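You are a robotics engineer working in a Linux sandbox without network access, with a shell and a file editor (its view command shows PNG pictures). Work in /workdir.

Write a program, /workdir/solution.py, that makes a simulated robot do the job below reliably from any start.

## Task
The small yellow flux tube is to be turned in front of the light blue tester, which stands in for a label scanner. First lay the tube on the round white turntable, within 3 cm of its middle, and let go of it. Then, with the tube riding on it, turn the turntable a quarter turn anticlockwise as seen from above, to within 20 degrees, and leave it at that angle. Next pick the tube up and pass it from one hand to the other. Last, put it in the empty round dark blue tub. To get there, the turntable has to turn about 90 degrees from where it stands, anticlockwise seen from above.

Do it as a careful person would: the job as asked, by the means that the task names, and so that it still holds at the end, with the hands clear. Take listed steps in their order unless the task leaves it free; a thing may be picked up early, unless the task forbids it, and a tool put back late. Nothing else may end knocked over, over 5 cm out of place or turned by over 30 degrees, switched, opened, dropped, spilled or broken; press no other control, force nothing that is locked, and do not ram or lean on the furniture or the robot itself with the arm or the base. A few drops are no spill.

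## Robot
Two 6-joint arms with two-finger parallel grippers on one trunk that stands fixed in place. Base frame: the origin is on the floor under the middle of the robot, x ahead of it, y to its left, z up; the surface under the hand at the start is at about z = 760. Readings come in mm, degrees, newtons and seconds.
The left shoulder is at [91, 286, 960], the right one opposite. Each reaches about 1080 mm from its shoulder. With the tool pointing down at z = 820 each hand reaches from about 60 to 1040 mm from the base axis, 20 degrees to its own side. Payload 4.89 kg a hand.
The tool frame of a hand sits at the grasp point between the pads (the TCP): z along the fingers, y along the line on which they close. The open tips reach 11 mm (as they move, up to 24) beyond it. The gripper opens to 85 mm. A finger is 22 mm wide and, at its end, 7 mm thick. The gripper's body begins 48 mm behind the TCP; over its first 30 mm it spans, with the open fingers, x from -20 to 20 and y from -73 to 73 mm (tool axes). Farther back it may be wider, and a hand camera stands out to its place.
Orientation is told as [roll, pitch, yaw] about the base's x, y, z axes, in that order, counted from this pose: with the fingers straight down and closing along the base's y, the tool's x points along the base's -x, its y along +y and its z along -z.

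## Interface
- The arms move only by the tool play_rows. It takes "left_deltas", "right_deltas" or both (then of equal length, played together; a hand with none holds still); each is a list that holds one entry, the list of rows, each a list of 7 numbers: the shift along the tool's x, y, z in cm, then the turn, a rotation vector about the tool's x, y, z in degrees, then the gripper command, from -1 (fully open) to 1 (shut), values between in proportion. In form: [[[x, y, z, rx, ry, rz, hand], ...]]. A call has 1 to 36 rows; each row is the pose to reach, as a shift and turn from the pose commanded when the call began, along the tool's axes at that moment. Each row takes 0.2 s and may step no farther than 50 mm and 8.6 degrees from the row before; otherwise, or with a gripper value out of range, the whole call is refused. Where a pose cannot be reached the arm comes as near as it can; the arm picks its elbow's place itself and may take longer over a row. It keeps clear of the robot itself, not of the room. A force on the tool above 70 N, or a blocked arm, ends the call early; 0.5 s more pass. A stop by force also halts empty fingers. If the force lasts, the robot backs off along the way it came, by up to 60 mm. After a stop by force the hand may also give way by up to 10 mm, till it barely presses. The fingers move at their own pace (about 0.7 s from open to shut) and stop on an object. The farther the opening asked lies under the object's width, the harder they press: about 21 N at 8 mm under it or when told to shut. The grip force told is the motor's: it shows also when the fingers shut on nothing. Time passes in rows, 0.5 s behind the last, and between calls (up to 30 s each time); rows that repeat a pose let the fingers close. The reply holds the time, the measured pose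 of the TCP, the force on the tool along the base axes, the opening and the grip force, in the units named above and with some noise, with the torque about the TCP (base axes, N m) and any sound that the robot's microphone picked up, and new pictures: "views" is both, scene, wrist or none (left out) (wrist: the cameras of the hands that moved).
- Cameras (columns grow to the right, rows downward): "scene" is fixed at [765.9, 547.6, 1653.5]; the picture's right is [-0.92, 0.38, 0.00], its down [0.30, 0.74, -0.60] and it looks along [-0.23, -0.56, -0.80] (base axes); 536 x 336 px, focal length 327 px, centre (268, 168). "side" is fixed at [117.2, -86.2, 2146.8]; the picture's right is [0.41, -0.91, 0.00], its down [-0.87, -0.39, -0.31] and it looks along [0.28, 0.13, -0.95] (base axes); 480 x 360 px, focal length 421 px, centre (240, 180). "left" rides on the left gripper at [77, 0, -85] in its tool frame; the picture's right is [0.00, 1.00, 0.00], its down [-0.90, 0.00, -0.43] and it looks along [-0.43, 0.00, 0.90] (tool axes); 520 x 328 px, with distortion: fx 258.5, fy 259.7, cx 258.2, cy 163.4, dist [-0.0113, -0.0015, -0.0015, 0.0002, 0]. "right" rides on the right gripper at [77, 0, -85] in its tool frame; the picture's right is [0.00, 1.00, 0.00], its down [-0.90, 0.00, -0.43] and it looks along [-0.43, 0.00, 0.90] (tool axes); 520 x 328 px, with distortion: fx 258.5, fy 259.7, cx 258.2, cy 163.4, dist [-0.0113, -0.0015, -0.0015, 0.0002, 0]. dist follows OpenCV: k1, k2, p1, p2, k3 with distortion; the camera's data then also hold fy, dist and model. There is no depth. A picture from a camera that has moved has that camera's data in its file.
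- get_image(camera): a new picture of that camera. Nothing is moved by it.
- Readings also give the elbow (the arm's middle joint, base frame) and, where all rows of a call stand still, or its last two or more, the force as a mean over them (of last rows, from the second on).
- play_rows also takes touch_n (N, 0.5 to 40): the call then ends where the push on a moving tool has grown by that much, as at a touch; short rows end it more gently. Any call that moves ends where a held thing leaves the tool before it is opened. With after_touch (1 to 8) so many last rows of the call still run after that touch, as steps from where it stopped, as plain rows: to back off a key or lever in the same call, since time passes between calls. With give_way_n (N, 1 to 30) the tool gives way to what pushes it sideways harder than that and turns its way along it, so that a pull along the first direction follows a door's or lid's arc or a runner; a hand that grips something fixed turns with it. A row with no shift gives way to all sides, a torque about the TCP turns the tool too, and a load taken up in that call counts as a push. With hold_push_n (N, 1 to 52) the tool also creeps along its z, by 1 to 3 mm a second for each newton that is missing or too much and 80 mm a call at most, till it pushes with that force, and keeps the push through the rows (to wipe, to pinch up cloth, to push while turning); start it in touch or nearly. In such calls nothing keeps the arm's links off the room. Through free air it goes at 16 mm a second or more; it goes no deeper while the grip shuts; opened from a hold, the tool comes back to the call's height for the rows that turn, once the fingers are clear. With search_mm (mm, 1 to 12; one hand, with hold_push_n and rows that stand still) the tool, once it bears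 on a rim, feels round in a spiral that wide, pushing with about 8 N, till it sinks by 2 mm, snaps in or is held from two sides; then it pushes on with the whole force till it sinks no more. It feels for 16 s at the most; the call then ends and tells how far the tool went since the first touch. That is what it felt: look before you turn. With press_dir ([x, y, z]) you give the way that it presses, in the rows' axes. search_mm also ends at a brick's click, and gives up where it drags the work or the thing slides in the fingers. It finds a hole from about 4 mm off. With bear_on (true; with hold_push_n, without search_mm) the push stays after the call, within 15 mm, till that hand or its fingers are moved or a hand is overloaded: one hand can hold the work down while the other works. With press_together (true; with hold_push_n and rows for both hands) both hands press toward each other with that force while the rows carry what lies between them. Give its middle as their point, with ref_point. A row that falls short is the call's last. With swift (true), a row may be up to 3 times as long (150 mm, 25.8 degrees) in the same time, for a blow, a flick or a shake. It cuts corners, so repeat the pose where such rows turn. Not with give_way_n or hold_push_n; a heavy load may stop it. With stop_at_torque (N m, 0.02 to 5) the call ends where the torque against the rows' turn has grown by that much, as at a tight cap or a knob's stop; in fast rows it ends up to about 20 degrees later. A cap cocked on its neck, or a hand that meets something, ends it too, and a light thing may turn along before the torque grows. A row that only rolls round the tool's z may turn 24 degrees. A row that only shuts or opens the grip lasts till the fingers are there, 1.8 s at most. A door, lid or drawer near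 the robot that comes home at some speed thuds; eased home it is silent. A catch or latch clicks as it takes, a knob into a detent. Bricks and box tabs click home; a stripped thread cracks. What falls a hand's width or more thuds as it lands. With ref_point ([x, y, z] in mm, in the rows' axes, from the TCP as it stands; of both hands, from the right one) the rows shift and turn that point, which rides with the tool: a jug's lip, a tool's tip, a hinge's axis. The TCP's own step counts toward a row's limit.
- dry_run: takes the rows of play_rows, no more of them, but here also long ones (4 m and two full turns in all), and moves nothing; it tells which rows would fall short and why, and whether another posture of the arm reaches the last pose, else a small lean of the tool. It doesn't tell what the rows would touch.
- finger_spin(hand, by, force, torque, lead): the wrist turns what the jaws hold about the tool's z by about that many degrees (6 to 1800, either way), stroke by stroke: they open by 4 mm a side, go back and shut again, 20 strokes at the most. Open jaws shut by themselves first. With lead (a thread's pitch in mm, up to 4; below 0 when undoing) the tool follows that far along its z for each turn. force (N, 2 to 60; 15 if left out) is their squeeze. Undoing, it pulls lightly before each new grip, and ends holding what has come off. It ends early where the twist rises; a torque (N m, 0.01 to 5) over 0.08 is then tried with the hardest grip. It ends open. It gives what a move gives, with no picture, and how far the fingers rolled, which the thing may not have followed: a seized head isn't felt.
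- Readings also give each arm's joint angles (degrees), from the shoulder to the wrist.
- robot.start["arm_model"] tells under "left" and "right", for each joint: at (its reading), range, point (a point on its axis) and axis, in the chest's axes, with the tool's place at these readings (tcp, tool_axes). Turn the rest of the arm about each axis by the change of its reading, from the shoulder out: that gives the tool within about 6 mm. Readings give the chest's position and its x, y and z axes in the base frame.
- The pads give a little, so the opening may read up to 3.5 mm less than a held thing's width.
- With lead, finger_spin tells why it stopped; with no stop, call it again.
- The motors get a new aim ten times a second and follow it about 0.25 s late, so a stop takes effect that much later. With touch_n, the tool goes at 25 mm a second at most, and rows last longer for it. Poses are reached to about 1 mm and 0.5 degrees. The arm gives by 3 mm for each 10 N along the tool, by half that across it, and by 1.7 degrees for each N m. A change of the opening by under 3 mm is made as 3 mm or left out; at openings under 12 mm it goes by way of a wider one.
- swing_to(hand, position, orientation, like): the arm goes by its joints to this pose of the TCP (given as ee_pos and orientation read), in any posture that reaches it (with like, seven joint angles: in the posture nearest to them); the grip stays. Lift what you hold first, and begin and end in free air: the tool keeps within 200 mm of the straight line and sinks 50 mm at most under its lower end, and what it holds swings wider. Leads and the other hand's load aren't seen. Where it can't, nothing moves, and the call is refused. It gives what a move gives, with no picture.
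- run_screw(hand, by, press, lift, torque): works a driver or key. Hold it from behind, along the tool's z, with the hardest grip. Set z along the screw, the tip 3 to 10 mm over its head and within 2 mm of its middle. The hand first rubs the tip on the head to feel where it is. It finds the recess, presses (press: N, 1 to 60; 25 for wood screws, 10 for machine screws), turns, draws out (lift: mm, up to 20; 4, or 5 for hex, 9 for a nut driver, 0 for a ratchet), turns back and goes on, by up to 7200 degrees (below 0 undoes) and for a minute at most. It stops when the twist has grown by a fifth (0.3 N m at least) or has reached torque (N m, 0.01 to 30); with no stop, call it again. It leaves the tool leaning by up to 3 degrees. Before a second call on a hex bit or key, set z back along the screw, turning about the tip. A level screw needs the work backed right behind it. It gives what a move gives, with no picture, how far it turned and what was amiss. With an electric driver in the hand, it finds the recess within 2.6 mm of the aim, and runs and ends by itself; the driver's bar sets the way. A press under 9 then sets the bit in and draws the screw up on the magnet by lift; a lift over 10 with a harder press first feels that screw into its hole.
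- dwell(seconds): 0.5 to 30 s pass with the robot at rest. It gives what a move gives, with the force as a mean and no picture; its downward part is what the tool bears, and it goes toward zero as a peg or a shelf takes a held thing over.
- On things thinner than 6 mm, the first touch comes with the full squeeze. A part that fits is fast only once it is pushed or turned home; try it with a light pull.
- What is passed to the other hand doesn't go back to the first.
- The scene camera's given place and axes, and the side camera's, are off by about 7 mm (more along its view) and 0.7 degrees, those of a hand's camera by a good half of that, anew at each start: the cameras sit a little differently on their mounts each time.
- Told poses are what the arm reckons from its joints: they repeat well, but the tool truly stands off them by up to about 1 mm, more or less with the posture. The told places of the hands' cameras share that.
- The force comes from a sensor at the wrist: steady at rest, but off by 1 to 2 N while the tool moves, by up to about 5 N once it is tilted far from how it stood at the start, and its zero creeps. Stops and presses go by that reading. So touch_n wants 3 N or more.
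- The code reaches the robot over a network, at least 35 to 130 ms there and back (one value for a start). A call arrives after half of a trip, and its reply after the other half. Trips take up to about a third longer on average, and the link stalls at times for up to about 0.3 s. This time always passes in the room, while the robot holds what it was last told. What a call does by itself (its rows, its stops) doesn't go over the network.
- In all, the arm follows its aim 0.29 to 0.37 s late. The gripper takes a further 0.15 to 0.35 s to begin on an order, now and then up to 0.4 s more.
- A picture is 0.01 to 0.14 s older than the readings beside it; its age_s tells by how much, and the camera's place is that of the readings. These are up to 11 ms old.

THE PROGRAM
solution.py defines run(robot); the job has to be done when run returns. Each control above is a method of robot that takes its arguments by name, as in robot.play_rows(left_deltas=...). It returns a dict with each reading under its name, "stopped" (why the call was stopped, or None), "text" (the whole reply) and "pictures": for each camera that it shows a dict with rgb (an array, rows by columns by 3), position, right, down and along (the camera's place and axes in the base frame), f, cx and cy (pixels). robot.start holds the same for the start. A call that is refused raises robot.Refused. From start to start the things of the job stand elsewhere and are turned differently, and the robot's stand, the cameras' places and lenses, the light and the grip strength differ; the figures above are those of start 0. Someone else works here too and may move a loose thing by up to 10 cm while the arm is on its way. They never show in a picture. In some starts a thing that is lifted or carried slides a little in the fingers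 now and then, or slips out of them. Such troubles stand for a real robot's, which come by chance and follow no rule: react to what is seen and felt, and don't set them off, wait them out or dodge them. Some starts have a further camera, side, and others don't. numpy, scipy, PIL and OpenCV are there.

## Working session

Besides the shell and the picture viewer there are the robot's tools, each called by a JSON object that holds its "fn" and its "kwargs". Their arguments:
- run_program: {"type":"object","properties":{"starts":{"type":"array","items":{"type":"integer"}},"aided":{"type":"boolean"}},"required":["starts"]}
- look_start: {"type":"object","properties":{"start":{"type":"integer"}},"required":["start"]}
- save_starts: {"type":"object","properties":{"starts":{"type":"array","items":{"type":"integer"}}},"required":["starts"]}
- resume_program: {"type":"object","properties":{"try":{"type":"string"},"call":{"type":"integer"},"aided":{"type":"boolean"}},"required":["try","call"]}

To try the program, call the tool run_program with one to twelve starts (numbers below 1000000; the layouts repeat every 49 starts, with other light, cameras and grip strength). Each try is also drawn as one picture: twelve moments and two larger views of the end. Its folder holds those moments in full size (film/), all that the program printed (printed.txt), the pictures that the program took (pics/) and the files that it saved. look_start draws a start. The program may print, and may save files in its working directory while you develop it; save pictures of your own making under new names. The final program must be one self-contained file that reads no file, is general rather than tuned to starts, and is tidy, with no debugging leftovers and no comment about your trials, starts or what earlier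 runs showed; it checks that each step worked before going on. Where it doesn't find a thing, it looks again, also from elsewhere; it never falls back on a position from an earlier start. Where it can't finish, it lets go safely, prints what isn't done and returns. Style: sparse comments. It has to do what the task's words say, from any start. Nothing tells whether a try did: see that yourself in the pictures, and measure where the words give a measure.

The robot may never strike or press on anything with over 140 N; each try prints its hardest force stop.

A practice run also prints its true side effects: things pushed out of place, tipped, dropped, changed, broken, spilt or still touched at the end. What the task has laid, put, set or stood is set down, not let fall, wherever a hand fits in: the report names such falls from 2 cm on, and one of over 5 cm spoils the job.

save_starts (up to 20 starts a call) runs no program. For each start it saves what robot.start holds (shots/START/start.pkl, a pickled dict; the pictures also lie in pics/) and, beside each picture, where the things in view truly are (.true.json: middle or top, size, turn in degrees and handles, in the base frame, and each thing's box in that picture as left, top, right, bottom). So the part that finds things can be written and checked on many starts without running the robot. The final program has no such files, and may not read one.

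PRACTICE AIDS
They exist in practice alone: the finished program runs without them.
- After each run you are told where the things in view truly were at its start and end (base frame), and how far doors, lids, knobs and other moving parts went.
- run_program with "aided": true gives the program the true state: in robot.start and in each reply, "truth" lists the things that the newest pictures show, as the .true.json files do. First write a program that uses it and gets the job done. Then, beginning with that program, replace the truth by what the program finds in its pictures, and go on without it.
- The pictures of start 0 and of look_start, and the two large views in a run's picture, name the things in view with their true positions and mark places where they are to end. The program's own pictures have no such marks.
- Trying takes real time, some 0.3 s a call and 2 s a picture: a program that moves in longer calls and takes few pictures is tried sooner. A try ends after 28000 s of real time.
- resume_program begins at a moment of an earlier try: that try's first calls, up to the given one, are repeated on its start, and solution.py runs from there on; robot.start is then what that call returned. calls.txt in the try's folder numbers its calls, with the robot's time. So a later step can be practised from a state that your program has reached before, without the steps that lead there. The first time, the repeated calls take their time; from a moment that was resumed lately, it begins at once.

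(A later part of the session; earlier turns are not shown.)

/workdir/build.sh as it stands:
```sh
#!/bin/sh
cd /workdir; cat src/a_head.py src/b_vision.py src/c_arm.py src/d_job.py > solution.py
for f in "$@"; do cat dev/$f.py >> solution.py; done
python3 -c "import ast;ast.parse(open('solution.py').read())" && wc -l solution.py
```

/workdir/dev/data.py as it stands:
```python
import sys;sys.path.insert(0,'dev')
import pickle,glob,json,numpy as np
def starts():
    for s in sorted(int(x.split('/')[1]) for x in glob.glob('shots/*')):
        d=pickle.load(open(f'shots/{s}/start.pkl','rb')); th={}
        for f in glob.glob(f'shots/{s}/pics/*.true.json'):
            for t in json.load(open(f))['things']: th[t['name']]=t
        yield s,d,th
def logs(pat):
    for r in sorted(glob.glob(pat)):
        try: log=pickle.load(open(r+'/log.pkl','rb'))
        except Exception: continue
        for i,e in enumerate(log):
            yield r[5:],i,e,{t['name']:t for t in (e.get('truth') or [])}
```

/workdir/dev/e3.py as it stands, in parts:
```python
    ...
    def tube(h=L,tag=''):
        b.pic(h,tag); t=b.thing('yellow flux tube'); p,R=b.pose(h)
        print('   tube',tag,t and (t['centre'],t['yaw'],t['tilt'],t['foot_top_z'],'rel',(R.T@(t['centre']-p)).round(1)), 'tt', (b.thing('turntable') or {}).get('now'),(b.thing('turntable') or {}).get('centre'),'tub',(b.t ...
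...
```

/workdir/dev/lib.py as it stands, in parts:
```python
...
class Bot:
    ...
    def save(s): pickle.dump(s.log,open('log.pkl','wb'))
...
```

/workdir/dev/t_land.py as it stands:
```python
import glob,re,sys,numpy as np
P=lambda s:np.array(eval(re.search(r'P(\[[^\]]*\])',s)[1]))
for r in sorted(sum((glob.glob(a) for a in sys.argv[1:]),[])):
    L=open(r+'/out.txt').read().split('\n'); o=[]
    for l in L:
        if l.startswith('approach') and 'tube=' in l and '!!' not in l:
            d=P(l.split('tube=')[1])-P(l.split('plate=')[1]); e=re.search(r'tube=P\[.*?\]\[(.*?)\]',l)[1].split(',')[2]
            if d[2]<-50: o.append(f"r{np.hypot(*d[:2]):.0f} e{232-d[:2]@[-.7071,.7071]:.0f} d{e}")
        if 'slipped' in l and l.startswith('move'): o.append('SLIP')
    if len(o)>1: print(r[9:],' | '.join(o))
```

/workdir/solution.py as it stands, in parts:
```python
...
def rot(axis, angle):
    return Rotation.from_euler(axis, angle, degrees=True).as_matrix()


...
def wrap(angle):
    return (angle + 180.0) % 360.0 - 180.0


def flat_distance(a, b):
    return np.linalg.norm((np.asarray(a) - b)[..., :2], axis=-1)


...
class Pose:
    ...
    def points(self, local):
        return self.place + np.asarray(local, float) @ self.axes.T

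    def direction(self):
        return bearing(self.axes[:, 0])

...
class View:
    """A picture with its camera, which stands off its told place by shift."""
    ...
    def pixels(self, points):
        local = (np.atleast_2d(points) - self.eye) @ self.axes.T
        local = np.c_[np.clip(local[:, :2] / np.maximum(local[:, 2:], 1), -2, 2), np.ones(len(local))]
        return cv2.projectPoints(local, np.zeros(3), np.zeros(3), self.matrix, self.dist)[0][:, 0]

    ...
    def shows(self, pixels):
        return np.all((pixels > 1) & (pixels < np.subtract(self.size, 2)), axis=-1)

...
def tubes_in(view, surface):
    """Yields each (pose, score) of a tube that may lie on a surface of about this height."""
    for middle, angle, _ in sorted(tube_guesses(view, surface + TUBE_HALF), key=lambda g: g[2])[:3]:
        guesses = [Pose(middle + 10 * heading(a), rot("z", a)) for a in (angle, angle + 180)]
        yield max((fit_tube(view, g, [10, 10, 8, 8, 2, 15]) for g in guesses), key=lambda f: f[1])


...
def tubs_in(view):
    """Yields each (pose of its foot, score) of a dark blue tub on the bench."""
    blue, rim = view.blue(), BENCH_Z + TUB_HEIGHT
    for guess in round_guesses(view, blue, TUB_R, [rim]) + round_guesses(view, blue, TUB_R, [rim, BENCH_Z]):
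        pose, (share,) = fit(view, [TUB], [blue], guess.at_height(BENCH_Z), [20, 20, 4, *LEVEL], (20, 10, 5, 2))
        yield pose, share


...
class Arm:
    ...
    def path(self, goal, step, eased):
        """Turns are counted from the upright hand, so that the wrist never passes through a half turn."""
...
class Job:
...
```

{"fn": "run_program", "kwargs": {"starts": [81,84,92,93,94,95,96,97,98,99,100,101]}}

```text
start 81: the program ran to its end; ended at 144 s after 70 calls; force stops 0; side effects: none; picture: runs/027_start81/film.png
truly, at the start (base frame, mm): yellow flux tube middle [811.0, 404.0, 767.0], turned -45.0 degrees; turntable plate top [792.0, 127.0, 912.0], turned -135.0 degrees; turntable middle [792.0, 127.0, 906.0], turned to 0.0 degrees (shut 0.0, open 360.0); dark blue tub middle [391.0, -50.0, 803.0], turned -40.0 degrees; red test probe middle [503.0, -219.0, 769.0], turned 135.0 degrees
truly, at the end (base frame, mm): yellow flux tube middle [387.0, -42.0, 769.0], turned -174.0 degrees; turntable plate top [792.0, 127.0, 912.0], turned -47.0 degrees; turntable middle [792.0, 127.0, 906.0], turned to 88.1 degrees (shut 0.0, open 360.0); dark blue tub middle [391.0, -50.0, 803.0], turned -40.0 degrees; red test probe middle [503.0, -219.0, 769.0], turned 135.0 degrees; probe lead middle [683.0, -339.0, 764.0]; test voltage dial middle [792.0, -403.0, 820.0], turned to 0.0 degrees (shut 0.0, open 100.0); turntable base middle [792.0, 127.0, 895.0], turned -135.0 degrees
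truly, parts that move: turntable turns from 0 (shut) to 360 (open) degrees: 0 at the start, -0.1 to 88.1 on the way, 88.1 at the end; test voltage dial turns from 0 (shut) to 100 (open) degrees: 0 at the start, 0 to 0 on the way, 0 at the end; coil tester power key slides from 0 (shut) to 2 (open) mm: -0 at the start, -0 to -0 on the way, -0 at the end; coil tester test key slides from 0 (shut) to 2 (open) mm: -0 at the start, -0 to -0 on the way, -0 at the end
Done: the turntable was turned by 88 degrees and the tube is in the tub.

start 84: the program ran to its end; ended at 145 s after 70 calls; force stops 0; side effects: none; picture: runs/027_start84/film.png
truly, at the start (base frame, mm): yellow flux tube middle [822.0, 259.0, 767.0], turned -45.0 degrees; turntable plate top [792.0, 57.0, 912.0], turned -135.0 degrees; turntable middle [792.0, 57.0, 906.0], turned to 0.0 degrees (shut 0.0, open 360.0); dark blue tub middle [388.0, -119.0, 803.0], turned 6.0 degrees; red test probe middle [503.0, -290.0, 769.0], turned 135.0 degrees; unwound stator core middle [792.0, 57.0, 825.0], turned -135.0 degrees; earth lead middle [800.0, -252.0, 766.0]
truly, at the end (base frame, mm): yellow flux tube middle [384.0, -115.0, 769.0], turned -170.0 degrees; turntable plate top [792.0, 57.0, 912.0], turned -47.0 degrees; turntable middle [792.0, 57.0, 906.0], turned to 88.0 degrees (shut 0.0, open 360.0); dark blue tub middle [389.0, -119.0, 803.0], turned 6.0 degrees; red test probe middle [503.0, -290.0, 769.0], turned 135.0 degrees; probe lead middle [683.0, -409.0, 764.0]
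truly, parts that move: turntable turns from 0 (shut) to 360 (open) degrees: 0 at the start, -0.1 to 88 on the way, 88 at the end; coil tester power key slides from 0 (shut) to 2 (open) mm: -0 at the start, -0 to -0 on the way, -0 at the end; coil tester test key slides from 0 (shut) to 2 (open) mm: -0 at the start, -0 to -0 on the way, -0 at the end
Done: the turntable was turned by 88 degrees and the tube is in the tub.

start 92: the program ran to its end; ended at 173 s after 83 calls; force stops 0; side effects: none; picture: runs/027_start92/film.png
truly, at the start (base frame, mm): yellow flux tube middle [784.0, 380.0, 767.0], turned -45.0 degrees; turntable plate top [792.0, 127.0, 912.0], turned -135.0 degrees; turntable middle [792.0, 127.0, 906.0], turned to 0.0 degrees (shut 0.0, open 360.0); dark blue tub middle [401.0, -39.0, 803.0], turned -7.0 degrees; red test probe middle [503.0, -219.0, 769.0], turned 135.0 degrees; unwound stator core middle [792.0, 127.0, 825.0], turned -135.0 degrees; earth lead middle [800.0, -182.0, 766.0]; probe lead middle [683.0, -339.0, 764.0]
truly, at the end (base frame, mm): yellow flux tube middle [403.0, -34.0, 769.0], turned -167.0 degrees; turntable plate top [792.0, 127.0, 912.0], turned -47.0 degrees; turntable middle [792.0, 127.0, 906.0], turned to 88.2 degrees (shut 0.0, open 360.0); dark blue tub middle [402.0, -39.0, 803.0], turned -7.0 degrees; red test probe middle [503.0, -219.0, 769.0], turned 135.0 degrees; probe lead middle [683.0, -339.0, 764.0]; test voltage dial middle [792.0, -403.0, 820.0], turned to 0.0 degrees (shut 0.0, open 100.0); turntable base middle [792.0, 127.0, 895.0], turned -135.0 degrees
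truly, parts that move: turntable turns from 0 (shut) to 360 (open) degrees: 0 at the start, -0.1 to 88.2 on the way, 88.2 at the end; test voltage dial turns from 0 (shut) to 100 (open) degrees: 0 at the start, 0 to 0 on the way, 0 at the end; coil tester power key slides from 0 (shut) to 2 (open) mm: -0 at the start, -0 to -0 on the way, -0 at the end; coil tester test key slides from 0 (shut) to 2 (open) mm: -0 at the start, -0 to -0 on the way, -0 at the end
Trying again: the tube slipped out of the left hand.
Done: the turntable was turned by 88 degrees and the tube is in the tub.

start 93: the program ran to its end; ended at 197 s after 97 calls; force stops 0; side effects: none; picture: runs/027_start93/film.png
truly, at the start (base frame, mm): yellow flux tube middle [824.0, 296.0, 767.0], turned -45.0 degrees; turntable plate top [757.0, 92.0, 912.0], turned -135.0 degrees; turntable middle [757.0, 92.0, 906.0], turned to 0.0 degrees (shut 0.0, open 360.0); dark blue tub middle [395.0, -30.0, 803.0], turned 31.0 degrees; red test probe middle [467.0, -254.0, 769.0], turned 135.0 degrees; unwound stator core middle [757.0, 92.0, 825.0], turned -135.0 degrees; earth lead middle [764.0, -217.0, 766.0]; coil tester test key middle [871.0, -118.0, 796.0], slid to -0.0 (shut 0.0, open 2.0); probe lead middle [648.0, -374.0, 764.0]
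truly, at the end (base frame, mm): yellow flux tube middle [393.0, -20.0, 769.0], turned -155.0 degrees; turntable plate top [757.0, 92.0, 912.0], turned -49.0 degrees; turntable middle [757.0, 92.0, 906.0], turned to 86.0 degrees (shut 0.0, open 360.0); dark blue tub middle [396.0, -30.0, 803.0], turned 31.0 degrees; red test probe middle [467.0, -254.0, 769.0], turned 135.0 degrees; probe lead middle [648.0, -374.0, 764.0]; test voltage dial middle [757.0, -438.0, 820.0], turned to 0.0 degrees (shut 0.0, open 100.0); turntable base middle [757.0, 92.0, 895.0], turned -135.0 degrees
truly, parts that move: turntable turns from 0 (shut) to 360 (open) degrees: 0 at the start, -0.2 to 86 on the way, 86 at the end; coil tester test key slides from 0 (shut) to 2 (open) mm: -0 at the start, -0 to -0 on the way, -0 at the end; test voltage dial turns from 0 (shut) to 100 (open) degrees: 0 at the start, 0 to 0 on the way, 0 at the end; coil tester power key slides from 0 (shut) to 2 (open) mm: -0 at the start, -0 to -0 on the way, -0 at the end
Trying again: the tube slipped out of the left hand.
Trying again: the tube slipped out of the left hand.
Done: the turntable was turned by 86 degrees and the tube is in the tub.

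start 94: the program ran to its end; ended at 147 s after 70 calls; force stops 0; side effects: none; picture: runs/027_start94/film.png
truly, at the start (base frame, mm): yellow flux tube middle [902.0, 277.0, 767.0], turned -45.0 degrees; turntable plate top [757.0, 92.0, 912.0], turned -135.0 degrees; turntable middle [757.0, 92.0, 906.0], turned to 0.0 degrees (shut 0.0, open 360.0); dark blue tub middle [367.0, -66.0, 803.0], turned -109.0 degrees; turntable base middle [757.0, 92.0, 895.0], turned -135.0 degrees; red test probe middle [467.0, -254.0, 769.0], turned 135.0 degrees; unwound stator core middle [757.0, 92.0, 825.0], turned -135.0 degrees; earth lead middle [764.0, -217.0, 766.0]
truly, at the end (base frame, mm): yellow flux tube middle [373.0, -65.0, 772.0], turned -179.0 degrees; turntable plate top [757.0, 92.0, 912.0], turned -46.0 degrees; turntable middle [757.0, 92.0, 906.0], turned to 89.2 degrees (shut 0.0, open 360.0); dark blue tub middle [367.0, -66.0, 803.0], turned -109.0 degrees; red test probe middle [467.0, -254.0, 769.0], turned 135.0 degrees; probe lead middle [648.0, -374.0, 764.0]; test voltage dial middle [757.0, -438.0, 820.0], turned to 0.0 degrees (shut 0.0, open 100.0); turntable base middle [757.0, 92.0, 895.0], turned -135.0 degrees
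truly, parts that move: turntable turns from 0 (shut) to 360 (open) degrees: 0 at the start, -0.1 to 89.2 on the way, 89.2 at the end; test voltage dial turns from 0 (shut) to 100 (open) degrees: 0 at the start, 0 to 0 on the way, 0 at the end; coil tester power key slides from 0 (shut) to 2 (open) mm: -0 at the start, -0 to -0 on the way, -0 at the end; coil tester test key slides from 0 (shut) to 2 (open) mm: -0 at the start, -0 to -0 on the way, -0 at the end
Done: the turntable was turned by 89 degrees and the tube is in the tub.

start 95: the program ran to its end; ended at 142 s after 70 calls; force stops 0; side effects: none; picture: runs/027_start95/film.png
truly, at the start (base frame, mm): yellow flux tube middle [926.0, 236.0, 767.0], turned -45.0 degrees; turntable plate top [792.0, 57.0, 912.0], turned -135.0 degrees; turntable middle [792.0, 57.0, 906.0], turned to 0.0 degrees (shut 0.0, open 360.0); dark blue tub middle [396.0, -95.0, 803.0], turned -120.0 degrees; turntable base middle [792.0, 57.0, 895.0], turned -135.0 degrees; red test probe middle [503.0, -290.0, 769.0], turned 135.0 degrees; unwound stator core middle [792.0, 57.0, 825.0], turned -135.0 degrees
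truly, at the end (base frame, mm): yellow flux tube middle [398.0, -85.0, 769.0], turned 175.0 degrees; turntable plate top [792.0, 57.0, 912.0], turned -49.0 degrees; turntable middle [792.0, 57.0, 906.0], turned to 86.3 degrees (shut 0.0, open 360.0); dark blue tub middle [396.0, -95.0, 803.0], turned -120.0 degrees; red test probe middle [503.0, -290.0, 769.0], turned 135.0 degrees; probe lead middle [683.0, -409.0, 764.0]
truly, parts that move: turntable turns from 0 (shut) to 360 (open) degrees: 0 at the start, -0.1 to 86.3 on the way, 86.3 at the end; coil tester power key slides from 0 (shut) to 2 (open) mm: -0 at the start, -0 to -0 on the way, -0 at the end; coil tester test key slides from 0 (shut) to 2 (open) mm: -0 at the start, -0 to -0 on the way, -0 at the end
Done: the turntable was turned by 86 degrees and the tube is in the tub.

start 96: the program ran to its end; ended at 168 s after 83 calls; force stops 0; side effects: none; picture: runs/027_start96/film.png
truly, at the start (base frame, mm): yellow flux tube middle [870.0, 269.0, 767.0], turned -45.0 degrees; turntable plate top [792.0, 57.0, 912.0], turned -135.0 degrees; turntable middle [792.0, 57.0, 906.0], turned to 0.0 degrees (shut 0.0, open 360.0); dark blue tub middle [399.0, -158.0, 803.0], turned 179.0 degrees; turntable base middle [792.0, 57.0, 895.0], turned -135.0 degrees; red test probe middle [503.0, -290.0, 769.0], turned 135.0 degrees
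truly, at the end (base frame, mm): yellow flux tube middle [397.0, -146.0, 769.0], turned -168.0 degrees; turntable plate top [792.0, 57.0, 912.0], turned -47.0 degrees; turntable middle [792.0, 57.0, 906.0], turned to 88.3 degrees (shut 0.0, open 360.0); dark blue tub middle [399.0, -159.0, 803.0], turned 179.0 degrees; red test probe middle [503.0, -290.0, 769.0], turned 135.0 degrees; probe lead middle [683.0, -410.0, 764.0]
truly, parts that move: turntable turns from 0 (shut) to 360 (open) degrees: 0 at the start, 0 to 88.3 on the way, 88.3 at the end; coil tester power key slides from 0 (shut) to 2 (open) mm: -0 at the start, -0 to -0 on the way, -0 at the end; coil tester test key slides from 0 (shut) to 2 (open) mm: -0 at the start, -0 to -0 on the way, -0 at the end
Trying again: the tube slipped out of the left hand.
Done: the turntable was turned by 88 degrees and the tube is in the tub.

start 97: the program ran to its end; ended at 185 s after 83 calls; force stops 0; side effects: none; picture: runs/027_start97/film.png
truly, at the start (base frame, mm): yellow flux tube middle [930.0, 318.0, 767.0], turned -45.0 degrees; turntable plate top [792.0, 127.0, 912.0], turned -135.0 degrees; turntable middle [792.0, 127.0, 906.0], turned to 0.0 degrees (shut 0.0, open 360.0); dark blue tub middle [485.0, -95.0, 803.0], turned 48.0 degrees; red test probe middle [503.0, -219.0, 769.0], turned 135.0 degrees; probe lead middle [683.0, -339.0, 764.0]; earth lead middle [800.0, -182.0, 766.0]
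truly, at the end (base frame, mm): yellow flux tube middle [489.0, -91.0, 769.0], turned 159.0 degrees; turntable plate top [792.0, 127.0, 912.0], turned -46.0 degrees; turntable middle [792.0, 127.0, 906.0], turned to 89.2 degrees (shut 0.0, open 360.0); dark blue tub middle [485.0, -95.0, 803.0], turned 48.0 degrees; red test probe middle [503.0, -219.0, 769.0], turned 135.0 degrees; probe lead middle [683.0, -339.0, 764.0]; test voltage dial middle [792.0, -403.0, 820.0], turned to 0.0 degrees (shut 0.0, open 100.0); turntable base middle [792.0, 127.0, 895.0], turned -135.0 degrees
truly, parts that move: turntable turns from 0 (shut) to 360 (open) degrees: 0 at the start, 0 to 89.2 on the way, 89.2 at the end; test voltage dial turns from 0 (shut) to 100 (open) degrees: 0 at the start, 0 to 0 on the way, 0 at the end; coil tester power key slides from 0 (shut) to 2 (open) mm: -0 at the start, -0 to -0 on the way, -0 at the end; coil tester test key slides from 0 (shut) to 2 (open) mm: -0 at the start, -0 to -0 on the way, -0 at the end
Trying again: the left hand missed the tube.
Done: the turntable was turned by 89 degrees and the tube is in the tub.

start 98: the program ran to its end; ended at 145 s after 70 calls; force stops 0; side effects: none; picture: runs/027_start98/film.png
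truly, at the start (base frame, mm): yellow flux tube middle [854.0, 240.0, 767.0], turned -45.0 degrees; turntable plate top [792.0, 57.0, 912.0], turned -135.0 degrees; turntable middle [792.0, 57.0, 906.0], turned to 0.0 degrees (shut 0.0, open 360.0); dark blue tub middle [378.0, -131.0, 803.0], turned -65.0 degrees; red test probe middle [503.0, -290.0, 769.0], turned 135.0 degrees
truly, at the end (base frame, mm): yellow flux tube middle [381.0, -126.0, 769.0], turned 170.0 degrees; turntable plate top [792.0, 57.0, 912.0], turned -48.0 degrees; turntable middle [792.0, 57.0, 906.0], turned to 86.7 degrees (shut 0.0, open 360.0); dark blue tub middle [379.0, -131.0, 803.0], turned -65.0 degrees; red test probe middle [503.0, -290.0, 769.0], turned 135.0 degrees; probe lead middle [683.0, -410.0, 764.0]
truly, parts that move: turntable turns from 0 (shut) to 360 (open) degrees: 0 at the start, 0 to 86.7 on the way, 86.7 at the end; coil tester power key slides from 0 (shut) to 2 (open) mm: -0 at the start, -0 to -0 on the way, -0 at the end; coil tester test key slides from 0 (shut) to 2 (open) mm: -0 at the start, -0 to -0 on the way, -0 at the end
Done: the turntable was turned by 86 degrees and the tube is in the tub.

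start 99: the program ran to its end; ended at 150 s after 70 calls; force stops 0; side effects: none; picture: runs/027_start99/film.png
truly, at the start (base frame, mm): yellow flux tube middle [826.0, 260.0, 767.0], turned -45.0 degrees; turntable plate top [757.0, 92.0, 912.0], turned -135.0 degrees; turntable middle [757.0, 92.0, 906.0], turned to 0.0 degrees (shut 0.0, open 360.0); dark blue tub middle [439.0, -104.0, 803.0], turned 28.0 degrees; red test probe middle [467.0, -254.0, 769.0], turned 135.0 degrees; unwound stator core middle [757.0, 92.0, 825.0], turned -135.0 degrees; earth lead middle [764.0, -217.0, 766.0]; probe lead middle [648.0, -374.0, 764.0]
truly, at the end (base frame, mm): yellow flux tube middle [435.0, -97.0, 769.0], turned -179.0 degrees; turntable plate top [757.0, 92.0, 912.0], turned -46.0 degrees; turntable middle [757.0, 92.0, 906.0], turned to 88.9 degrees (shut 0.0, open 360.0); dark blue tub middle [440.0, -104.0, 803.0], turned 28.0 degrees; red test probe middle [467.0, -254.0, 769.0], turned 135.0 degrees; probe lead middle [648.0, -374.0, 764.0]; test voltage dial middle [757.0, -439.0, 820.0], turned to 0.0 degrees (shut 0.0, open 100.0); turntable base middle [757.0, 92.0, 895.0], turned -135.0 degrees
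truly, parts that move: turntable turns from 0 (shut) to 360 (open) degrees: 0 at the start, -0.1 to 88.9 on the way, 88.9 at the end; test voltage dial turns from 0 (shut) to 100 (open) degrees: 0 at the start, 0 to 0 on the way, 0 at the end; coil tester power key slides from 0 (shut) to 2 (open) mm: -0 at the start, -0 to -0 on the way, -0 at the end; coil tester test key slides from 0 (shut) to 2 (open) mm: -0 at the start, -0 to -0 on the way, -0 at the end
Done: the turntable was turned by 89 degrees and the tube is in the tub.

start 100: the program ran to its end; ended at 142 s after 70 calls; force stops 0; side effects: none; picture: runs/027_start100/film.png
truly, at the start (base frame, mm): yellow flux tube middle [857.0, 320.0, 767.0], turned -45.0 degrees; turntable plate top [792.0, 57.0, 912.0], turned -135.0 degrees; turntable middle [792.0, 57.0, 906.0], turned to 0.0 degrees (shut 0.0, open 360.0); dark blue tub middle [401.0, -159.0, 803.0], turned -148.0 degrees; turntable base middle [792.0, 57.0, 895.0], turned -135.0 degrees
truly, at the end (base frame, mm): yellow flux tube middle [402.0, -148.0, 769.0], turned 172.0 degrees; turntable plate top [792.0, 57.0, 912.0], turned -47.0 degrees; turntable middle [792.0, 57.0, 906.0], turned to 88.4 degrees (shut 0.0, open 360.0); dark blue tub middle [401.0, -159.0, 803.0], turned -148.0 degrees; red test probe middle [503.0, -290.0, 769.0], turned 135.0 degrees; probe lead middle [683.0, -410.0, 764.0]
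truly, parts that move: turntable turns from 0 (shut) to 360 (open) degrees: 0 at the start, -0.1 to 88.4 on the way, 88.4 at the end; coil tester power key slides from 0 (shut) to 2 (open) mm: -0 at the start, -0 to -0 on the way, -0 at the end; coil tester test key slides from 0 (shut) to 2 (open) mm: -0 at the start, -0 to -0 on the way, -0 at the end
Done: the turntable was turned by 89 degrees and the tube is in the tub.

start 101: the program ran to its end; ended at 150 s after 70 calls; force stops 0; side effects: none; picture: runs/027_start101/film.png
truly, at the start (base frame, mm): yellow flux tube middle [729.0, 360.0, 767.0], turned -45.0 degrees; turntable plate top [721.0, 127.0, 912.0], turned -135.0 degrees; turntable middle [721.0, 127.0, 906.0], turned to 0.0 degrees (shut 0.0, open 360.0); dark blue tub middle [352.0, -96.0, 803.0], turned 141.0 degrees; red test probe middle [432.0, -219.0, 769.0], turned 135.0 degrees; unwound stator core middle [721.0, 127.0, 825.0], turned -135.0 degrees; earth lead middle [729.0, -182.0, 766.0]; coil tester test key middle [836.0, -83.0, 796.0], slid to -0.0 (shut 0.0, open 2.0); probe lead middle [612.0, -339.0, 764.0]; coil tester power key middle [869.0, -49.0, 796.0], slid to -0.0 (shut 0.0, open 2.0)
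truly, at the end (base frame, mm): yellow flux tube middle [352.0, -80.0, 771.0], turned 175.0 degrees; turntable plate top [721.0, 127.0, 912.0], turned -45.0 degrees; turntable middle [721.0, 127.0, 906.0], turned to 90.0 degrees (shut 0.0, open 360.0); dark blue tub middle [352.0, -96.0, 803.0], turned 141.0 degrees; red test probe middle [432.0, -219.0, 769.0], turned 135.0 degrees; probe lead middle [612.0, -339.0, 764.0]; test voltage dial middle [721.0, -403.0, 820.0], turned to 0.0 degrees (shut 0.0, open 100.0); turntable base middle [721.0, 127.0, 895.0], turned -135.0 degrees; high voltage key middle [767.0, -371.0, 797.0], slid to -0.0 (shut 0.0, open 2.0); unwound stator core middle [721.0, 127.0, 825.0], turned -135.0 degrees; insulation tester power key middle [795.0, -343.0, 797.0], slid to -0.0 (shut 0.0, open 2.0); earth lead middle [729.0, -182.0, 766.0]
truly, parts that move: turntable turns from 0 (shut) to 360 (open) degrees: 0 at the start, 0 to 90 on the way, 90 at the end; coil tester test key slides from 0 (shut) to 2 (open) mm: -0 at the start, -0 to -0 on the way, -0 at the end; coil tester power key slides from 0 (shut) to 2 (open) mm: -0 at the start, -0 to -0 on the way, -0 at the end; test voltage dial turns from 0 (shut) to 100 (open) degrees: 0 at the start, 0 to 0 on the way, 0 at the end; high voltage key slides from 0 (shut) to 2 (open) mm: -0 at the start, -0 to -0 on the way, -0 at the end; insulation tester power key slides from 0 (shut) to 2 (open) mm: -0 at the start, -0 to -0 on the way, -0 at the end
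Done: the turntable was turned by 90 degrees and the tube is in the tub.
```

```bash
cd /workdir && python3 dev/sum.py 'runs/027*' | sed 's/\[call [0-9]*\] STOP stopped in row \([0-9]*\)[^!]*!! Trouble(.the tube slipped out of the \([a-z]*\) hand.)/SLIP\1\2/g'; python3 dev/t_land.py 'runs/027*'
```

```text
027_start81 mv8 drag90 l[-3,1,4]p-3 tubT832.9 op=20.0 tubmv10 | 0.45:0.81 0.75:0.99 0.7:0.99 0.55:0.83 0.6:1 0.33:0.63 0.3:0.61
027_start84 mv16 drag90 l[-3,0,4]p-1 r[1,0,5]p0 tubT832.2 op=20.3 tubmv6 | 0.45:0.81 0.75:0.99 0.7:0.99 0.55:0.83 0.6:0.99 0.33:0.68 0.3:0.64
027_start92 mv8 SLIP8left l[5,1,0]p-3 drag90 l[-3,0,5]p-4 r[2,4,7]p0 tubT834.1 op=20.1 tubmv8 | 0.45:0.83 0.75:0.97 0.7:0.93 0.55:0.84 0.6:0.97 0.33:0.61 0.3:0.58
027_start93 mv17 SLIP7left SLIP5left drag90 tubT833.9 op=20.0 tubmv22 | 0.45:0.73 0.75:0.99 0.7:0.99 0.55:0.87 0.6:1 0.33:0.63 0.3:0.61
027_start94 mv10 drag90 r[6,4,7]p0 tubT833.3 op=20.1 tubmv22 | 0.45:0.76 0.75:0.9 0.7:0.96 0.55:0.87 0.6:0.96 0.33:0.54 0.3:0.53
027_start95 mv23 drag90 r[7,3,4]p1 tubT833.3 op=20.0 tubmv30 | 0.45:0.79 0.75:0.99 0.7:1 0.55:0.88 0.6:1 0.33:0.54 0.3:0.53
027_start96 mv7 SLIP7left l[1,0,4]p2 drag90 r[5,2,5]p1 tubT832.6 op=20.3 tubmv2 | 0.45:0.71 0.75:1 0.7:0.99 0.55:0.83 0.6:0.99 0.33:0.68 0.3:0.62
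027_start97 mv9 drag90 r[2,5,1]p0 tubT831.9 op=19.5 tubmv0 | 0.45:0.69 0.75:1 0.7:1 0.55:0.89 0.6:1 0.33:0.68 0.3:0.6
027_start98 mv13 drag90 r[6,2,2]p1 tubT830.3 op=20.0 tubmv11 | 0.45:0.82 0.75:0.99 0.7:0.96 0.55:0.85 0.6:0.99 0.33:0.67 0.3:0.58
027_start99 mv12 drag90 r[2,4,7]p0 tubT829.3 op=20.0 tubmv18 | 0.45:0.66 0.75:1 0.7:1 0.55:0.72 0.6:1 0.33:0.67 0.3:0.56
027_start100 mv17 drag90 r[4,3,5]p0 tubT833.7 op=19.9 tubmv0 | 0.45:0.7 0.75:0.97 0.7:0.99 0.55:0.92 0.6:1 0.33:0.63 0.3:0.58
027_start101 mv17 drag90 r[0,1,6]p0 tubT832.4 op=20.5 tubmv35 | 0.45:0.77 0.75:0.97 0.7:1 0.55:0.9 0.6:0.99 0.33:0.54 0.3:0.57
start92 r250 e46 d-45 | SLIP | r209 e112 d-52
start93 r211 e135 d-45 | SLIP | r204 e137 d-33 | SLIP | r203 e135 d-33
start96 r222 e136 d-45 | SLIP | r211 e136 d-50
start97 r231 e192 d-45 | r294 e180 d-15
```

{"fn": "save_starts", "kwargs": {"starts": [200,201,202,203,204,205,206,207,208,209,210,211,212,213,214,215,216,217,218,219]}}

```text
shots/200: start.pkl, pics/000_scene.true.json, pics/000_right.true.json, pics/000_left.true.json, pics/000_side.true.json
shots/201: start.pkl, pics/000_scene.true.json, pics/000_right.true.json, pics/000_left.true.json, pics/000_side.true.json
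shots/202: start.pkl, pics/000_scene.true.json, pics/000_right.true.json, pics/000_left.true.json, pics/000_side.true.json
shots/203: start.pkl, pics/000_scene.true.json, pics/000_right.true.json, pics/000_left.true.json, pics/000_side.true.json
shots/204: start.pkl, pics/000_scene.true.json, pics/000_right.true.json, pics/000_left.true.json, pics/000_side.true.json
shots/205: start.pkl, pics/000_scene.true.json, pics/000_right.true.json, pics/000_left.true.json, pics/000_side.true.json
shots/206: start.pkl, pics/000_scene.true.json, pics/000_right.true.json, pics/000_left.true.json, pics/000_side.true.json
shots/207: start.pkl, pics/000_scene.true.json, pics/000_right.true.json, pics/000_left.true.json, pics/000_side.true.json
shots/208: start.pkl, pics/000_scene.true.json, pics/000_right.true.json, pics/000_left.true.json, pics/000_side.true.json
shots/209: start.pkl, pics/000_scene.true.json, pics/000_right.true.json, pics/000_left.true.json, pics/000_side.true.json
shots/210: start.pkl, pics/000_scene.true.json, pics/000_right.true.json, pics/000_left.true.json, pics/000_side.true.json
shots/211: start.pkl, pics/000_scene.true.json, pics/000_right.true.json, pics/000_left.true.json, pics/000_side.true.json
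shots/212: start.pkl, pics/000_scene.true.json, pics/000_right.true.json, pics/000_left.true.json, pics/000_side.true.json
shots/213: start.pkl, pics/000_scene.true.json, pics/000_right.true.json, pics/000_left.true.json, pics/000_side.true.json
shots/214: start.pkl, pics/000_scene.true.json, pics/000_right.true.json, pics/000_left.true.json, pics/000_side.true.json
shots/215: start.pkl, pics/000_scene.true.json, pics/000_right.true.json, pics/000_left.true.json, pics/000_side.true.json
shots/216: start.pkl, pics/000_scene.true.json, pics/000_right.true.json, pics/000_left.true.json, pics/000_side.true.json
shots/217: start.pkl, pics/000_scene.true.json, pics/000_right.true.json, pics/000_left.true.json, pics/000_side.true.json
shots/218: start.pkl, pics/000_scene.true.json, pics/000_right.true.json, pics/000_left.true.json, pics/000_side.true.json
shots/219: start.pkl, pics/000_scene.true.json, pics/000_right.true.json, pics/000_left.true.json, pics/000_side.true.json
```

```bash
cd /workdir && cat dev/t_scores.py | head -50; ls shots | wc -l
```

```text
import sys;sys.path.insert(0,'dev')
from data import *
exec(open('src/a_head.py').read()+open('src/b_vision.py').read())
from multiprocessing import Pool
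def one(r):
    log=pickle.load(open(r+'/log.pkl','rb')); o=[]; u=[]
    for i,e in enumerate(log):
        st=e['state']; h=e['cam']
        if h not in('left','right'): continue
        v=View(e['pic']); p=st[h+'_ee_pos']
        if h=='left' and i>=3 and st['left_grip_force']<5:
            f=sorted([s for z in (760,912) for _,s in tubes_in(v,z)])[::-1]; o.append('%.2f'%f[0] if f else '-')
        if h=='right' and p[0]<600:
            f=sorted(tubs_in(v),key=lambda f:-f[1]); oth=[s for q,s in f if q.gap(f[0][0])[0]>8]
            u.append('%.2f/%.2f'%(f[0][1],max(oth,default=0)))
    return r[5:]+' tube '+' '.join(o)+' tub '+' '.join(u)
print('\n'.join(Pool(2).map(one,sorted(glob.glob(sys.argv[1])))))
69
```

{"fn": "save_starts", "kwargs": {"starts": [220,221,222,223,224,225,226,227,228,229,230,231,232,233,234,235,236,237,238,239]}}

```text
shots/220: start.pkl, pics/000_scene.true.json, pics/000_right.true.json, pics/000_left.true.json, pics/000_side.true.json
shots/221: start.pkl, pics/000_scene.true.json, pics/000_right.true.json, pics/000_left.true.json, pics/000_side.true.json
shots/222: start.pkl, pics/000_scene.true.json, pics/000_right.true.json, pics/000_left.true.json, pics/000_side.true.json
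shots/223: start.pkl, pics/000_scene.true.json, pics/000_right.true.json, pics/000_left.true.json, pics/000_side.true.json
shots/224: start.pkl, pics/000_scene.true.json, pics/000_right.true.json, pics/000_left.true.json, pics/000_side.true.json
shots/225: start.pkl, pics/000_scene.true.json, pics/000_right.true.json, pics/000_left.true.json, pics/000_side.true.json
shots/226: start.pkl, pics/000_scene.true.json, pics/000_right.true.json, pics/000_left.true.json, pics/000_side.true.json
shots/227: start.pkl, pics/000_scene.true.json, pics/000_right.true.json, pics/000_left.true.json, pics/000_side.true.json
shots/228: start.pkl, pics/000_scene.true.json, pics/000_right.true.json, pics/000_left.true.json, pics/000_side.true.json
shots/229: start.pkl, pics/000_scene.true.json, pics/000_right.true.json, pics/000_left.true.json, pics/000_side.true.json
shots/230: start.pkl, pics/000_scene.true.json, pics/000_right.true.json, pics/000_left.true.json, pics/000_side.true.json
shots/231: start.pkl, pics/000_scene.true.json, pics/000_right.true.json, pics/000_left.true.json, pics/000_side.true.json
shots/232: start.pkl, pics/000_scene.true.json, pics/000_right.true.json, pics/000_left.true.json, pics/000_side.true.json
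shots/233: start.pkl, pics/000_scene.true.json, pics/000_right.true.json, pics/000_left.true.json, pics/000_side.true.json
shots/234: start.pkl, pics/000_scene.true.json, pics/000_right.true.json, pics/000_left.true.json, pics/000_side.true.json
shots/235: start.pkl, pics/000_scene.true.json, pics/000_right.true.json, pics/000_left.true.json, pics/000_side.true.json
shots/236: start.pkl, pics/000_scene.true.json, pics/000_right.true.json, pics/000_left.true.json, pics/000_side.true.json
shots/237: start.pkl, pics/000_scene.true.json, pics/000_right.true.json, pics/000_left.true.json, pics/000_side.true.json
shots/238: start.pkl, pics/000_scene.true.json, pics/000_right.true.json, pics/000_left.true.json, pics/000_side.true.json
shots/239: start.pkl, pics/000_scene.true.json, pics/000_right.true.json, pics/000_left.true.json, pics/000_side.true.json
```

{"fn": "save_starts", "kwargs": {"starts": [240,241,242,243,244,245,246,247,248,249,250,251,252,253,254,255,256,257,258,259]}}

```text
shots/240: start.pkl, pics/000_scene.true.json, pics/000_right.true.json, pics/000_left.true.json, pics/000_side.true.json
shots/241: start.pkl, pics/000_scene.true.json, pics/000_right.true.json, pics/000_left.true.json, pics/000_side.true.json
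shots/242: start.pkl, pics/000_scene.true.json, pics/000_right.true.json, pics/000_left.true.json, pics/000_side.true.json
shots/243: start.pkl, pics/000_scene.true.json, pics/000_right.true.json, pics/000_left.true.json, pics/000_side.true.json
shots/244: start.pkl, pics/000_scene.true.json, pics/000_right.true.json, pics/000_left.true.json, pics/000_side.true.json
shots/245: start.pkl, pics/000_scene.true.json, pics/000_right.true.json, pics/000_left.true.json, pics/000_side.true.json
shots/246: start.pkl, pics/000_scene.true.json, pics/000_right.true.json, pics/000_left.true.json, pics/000_side.true.json
shots/247: start.pkl, pics/000_scene.true.json, pics/000_right.true.json, pics/000_left.true.json, pics/000_side.true.json
shots/248: start.pkl, pics/000_scene.true.json, pics/000_right.true.json, pics/000_left.true.json, pics/000_side.true.json
shots/249: start.pkl, pics/000_scene.true.json, pics/000_right.true.json, pics/000_left.true.json, pics/000_side.true.json
shots/250: start.pkl, pics/000_scene.true.json, pics/000_right.true.json, pics/000_left.true.json, pics/000_side.true.json
shots/251: start.pkl, pics/000_scene.true.json, pics/000_right.true.json, pics/000_left.true.json, pics/000_side.true.json
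shots/252: start.pkl, pics/000_scene.true.json, pics/000_right.true.json, pics/000_left.true.json, pics/000_side.true.json
shots/253: start.pkl, pics/000_scene.true.json, pics/000_right.true.json, pics/000_left.true.json, pics/000_side.true.json
shots/254: start.pkl, pics/000_scene.true.json, pics/000_right.true.json, pics/000_left.true.json, pics/000_side.true.json
shots/255: start.pkl, pics/000_scene.true.json, pics/000_right.true.json, pics/000_left.true.json, pics/000_side.true.json
shots/256: start.pkl, pics/000_scene.true.json, pics/000_right.true.json, pics/000_left.true.json, pics/000_side.true.json
shots/257: start.pkl, pics/000_scene.true.json, pics/000_right.true.json, pics/000_left.true.json, pics/000_side.true.json
shots/258: start.pkl, pics/000_scene.true.json, pics/000_right.true.json, pics/000_left.true.json, pics/000_side.true.json
shots/259: start.pkl, pics/000_scene.true.json, pics/000_right.true.json, pics/000_left.true.json, pics/000_side.true.json
```

{"fn": "save_starts", "kwargs": {"starts": [260,261,262,263,264,265,266,267,268,269,270,271,272,273,274,275,276,277,278,279]}}

```text
shots/260: start.pkl, pics/000_scene.true.json, pics/000_right.true.json, pics/000_left.true.json, pics/000_side.true.json
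shots/261: start.pkl, pics/000_scene.true.json, pics/000_right.true.json, pics/000_left.true.json, pics/000_side.true.json
shots/262: start.pkl, pics/000_scene.true.json, pics/000_right.true.json, pics/000_left.true.json, pics/000_side.true.json
shots/263: start.pkl, pics/000_scene.true.json, pics/000_right.true.json, pics/000_left.true.json, pics/000_side.true.json
shots/264: start.pkl, pics/000_scene.true.json, pics/000_right.true.json, pics/000_left.true.json, pics/000_side.true.json
shots/265: start.pkl, pics/000_scene.true.json, pics/000_right.true.json, pics/000_left.true.json, pics/000_side.true.json
shots/266: start.pkl, pics/000_scene.true.json, pics/000_right.true.json, pics/000_left.true.json, pics/000_side.true.json
shots/267: start.pkl, pics/000_scene.true.json, pics/000_right.true.json, pics/000_left.true.json, pics/000_side.true.json
shots/268: start.pkl, pics/000_scene.true.json, pics/000_right.true.json, pics/000_left.true.json, pics/000_side.true.json
shots/269: start.pkl, pics/000_scene.true.json, pics/000_right.true.json, pics/000_left.true.json, pics/000_side.true.json
shots/270: start.pkl, pics/000_scene.true.json, pics/000_right.true.json, pics/000_left.true.json, pics/000_side.true.json
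shots/271: start.pkl, pics/000_scene.true.json, pics/000_right.true.json, pics/000_left.true.json, pics/000_side.true.json
shots/272: start.pkl, pics/000_scene.true.json, pics/000_right.true.json, pics/000_left.true.json, pics/000_side.true.json
shots/273: start.pkl, pics/000_scene.true.json, pics/000_right.true.json, pics/000_left.true.json, pics/000_side.true.json
shots/274: start.pkl, pics/000_scene.true.json, pics/000_right.true.json, pics/000_left.true.json, pics/000_side.true.json
shots/275: start.pkl, pics/000_scene.true.json, pics/000_right.true.json, pics/000_left.true.json, pics/000_side.true.json
shots/276: start.pkl, pics/000_scene.true.json, pics/000_right.true.json, pics/000_left.true.json, pics/000_side.true.json
shots/277: start.pkl, pics/000_scene.true.json, pics/000_right.true.json, pics/000_left.true.json, pics/000_side.true.json
shots/278: start.pkl, pics/000_scene.true.json, pics/000_right.true.json, pics/000_left.true.json, pics/000_side.true.json
shots/279: start.pkl, pics/000_scene.true.json, pics/000_right.true.json, pics/000_left.true.json, pics/000_side.true.json
```

```bash
cd /workdir && ./build.sh && cat > dev/t_init.py <<'EOF'
import sys;sys.path.insert(0,'dev');sys.path.insert(0,'.')
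import pickle,numpy as np,glob,json
import solution as S
from multiprocessing import Pool
def one(s):
    class R: start=pickle.load(open(f'shots/{s}/start.pkl','rb'))
    th={t['name']:t for f in glob.glob(f'shots/{s}/pics/*.true.json') for t in json.load(open(f))['things']}
    j=S.Job(R); e=lambda p,n:-1 if p is None else round(float(S.flat_distance(p.place,np.array(th[n]['centre']))))
    row=[s,e(j.plate,'turntable'),e(j.tub,'dark blue tub'),e(j.tube,'yellow flux tube'),-1 if j.tube is None else round(abs(S.wrap(j.tube.direction()+45)))]
    for c in ('left','right'):
        v=S.View(R.start['pictures'][c]); t=th['yellow flux tube']
        pose=S.Pose(t['centre'],S.rot('z',-45)); px=v.pixels(pose.points(S.TUBE))
        f=[f for f in S.tubes_in(v,760) if S.flat_distance(f[0].place,pose.place)<25]
        row.append(round(100*max([x[1] for x in f],default=0)) if v.shows(px).all() else -1)
        rgb=R.start['pictures'][c]['rgb'].reshape(-1,3).mean(0); row+=[round(rgb.mean()),round(100*rgb[0]/rgb[2])]
    v=S.View(R.start['pictures']['right'])
    row.append(round(100*max([x[1] for x in S.tubs_in(v) if S.flat_distance(x[0].place,np.array(th['dark blue tub']['centre']))<25],default=0)))
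    row.append(int('side' in R.start['pictures']))
    return row
ss=sorted(int(x.split('/')[1]) for x in glob.glob('shots/*'))
with Pool(2) as p: r=np.array(p.map(one,ss))
np.save('dev/init.npy',r)
print('s plate tub tube dir | Ltube Lbright Lcast | Rtube Rbright Rcast Rtub side')
print(np.percentile(r,[0,5,50,95,100],axis=0).round().astype(int))
bad=(r[:,1:5]<0).any(1)|(r[:,1:4]>40).any(1)|(r[:,4]>20)
print(r[bad])
for k in (6,7,9,10): o=np.argsort(r[:,k]); print(k,r[o[:3]][:,[0,k]].tolist(),r[o[-3:]][:,[0,k]].tolist())
EOF
time python3 dev/t_init.py
```

```text
818 solution.py
s plate tub tube dir | Ltube Lbright Lcast | Rtube Rbright Rcast Rtub side
[[  0   1   1   0   0   0  79  80  -1  61  74   0   1]
 [  6   3   3   2   0  79  87  93   0  70  87   0   1]
 [215   9  11   8   1 100 105 105  57  85  97  32   1]
 [273  20  28  18   2 100 125 120 100 103 109  96   1]
 [279  25  37  27   4 100 139 125 100 111 115 100   1]]
[]
6 [[272, 79], [218, 83], [267, 84]] [[205, 135], [260, 136], [22, 139]]
7 [[265, 80], [29, 90], [262, 90]] [[254, 123], [10, 125], [220, 125]]
9 [[29, 61], [36, 66], [274, 66]] [[13, 109], [232, 110], [242, 111]]
10 [[240, 74], [236, 80], [247, 81]] [[222, 112], [273, 113], [279, 115]]
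real	6m16.626s
user	11m27.938s
sys	0m12.791s
```

```bash
cd /workdir && python3 -c "
import numpy as np
r=np.load('dev/init.npy'); print(r[(r[:,5]>=0)&(r[:,5]<85)][:,[0,5,6,7]].tolist())"; ./build.sh trace
```

```text
[[9, 75, 90, 108], [27, 44, 118, 99], [220, 47, 118, 125], [231, 63, 106, 112], [241, 0, 129, 105], [260, 0, 136, 94], [273, 62, 119, 107]]
876 solution.py
```

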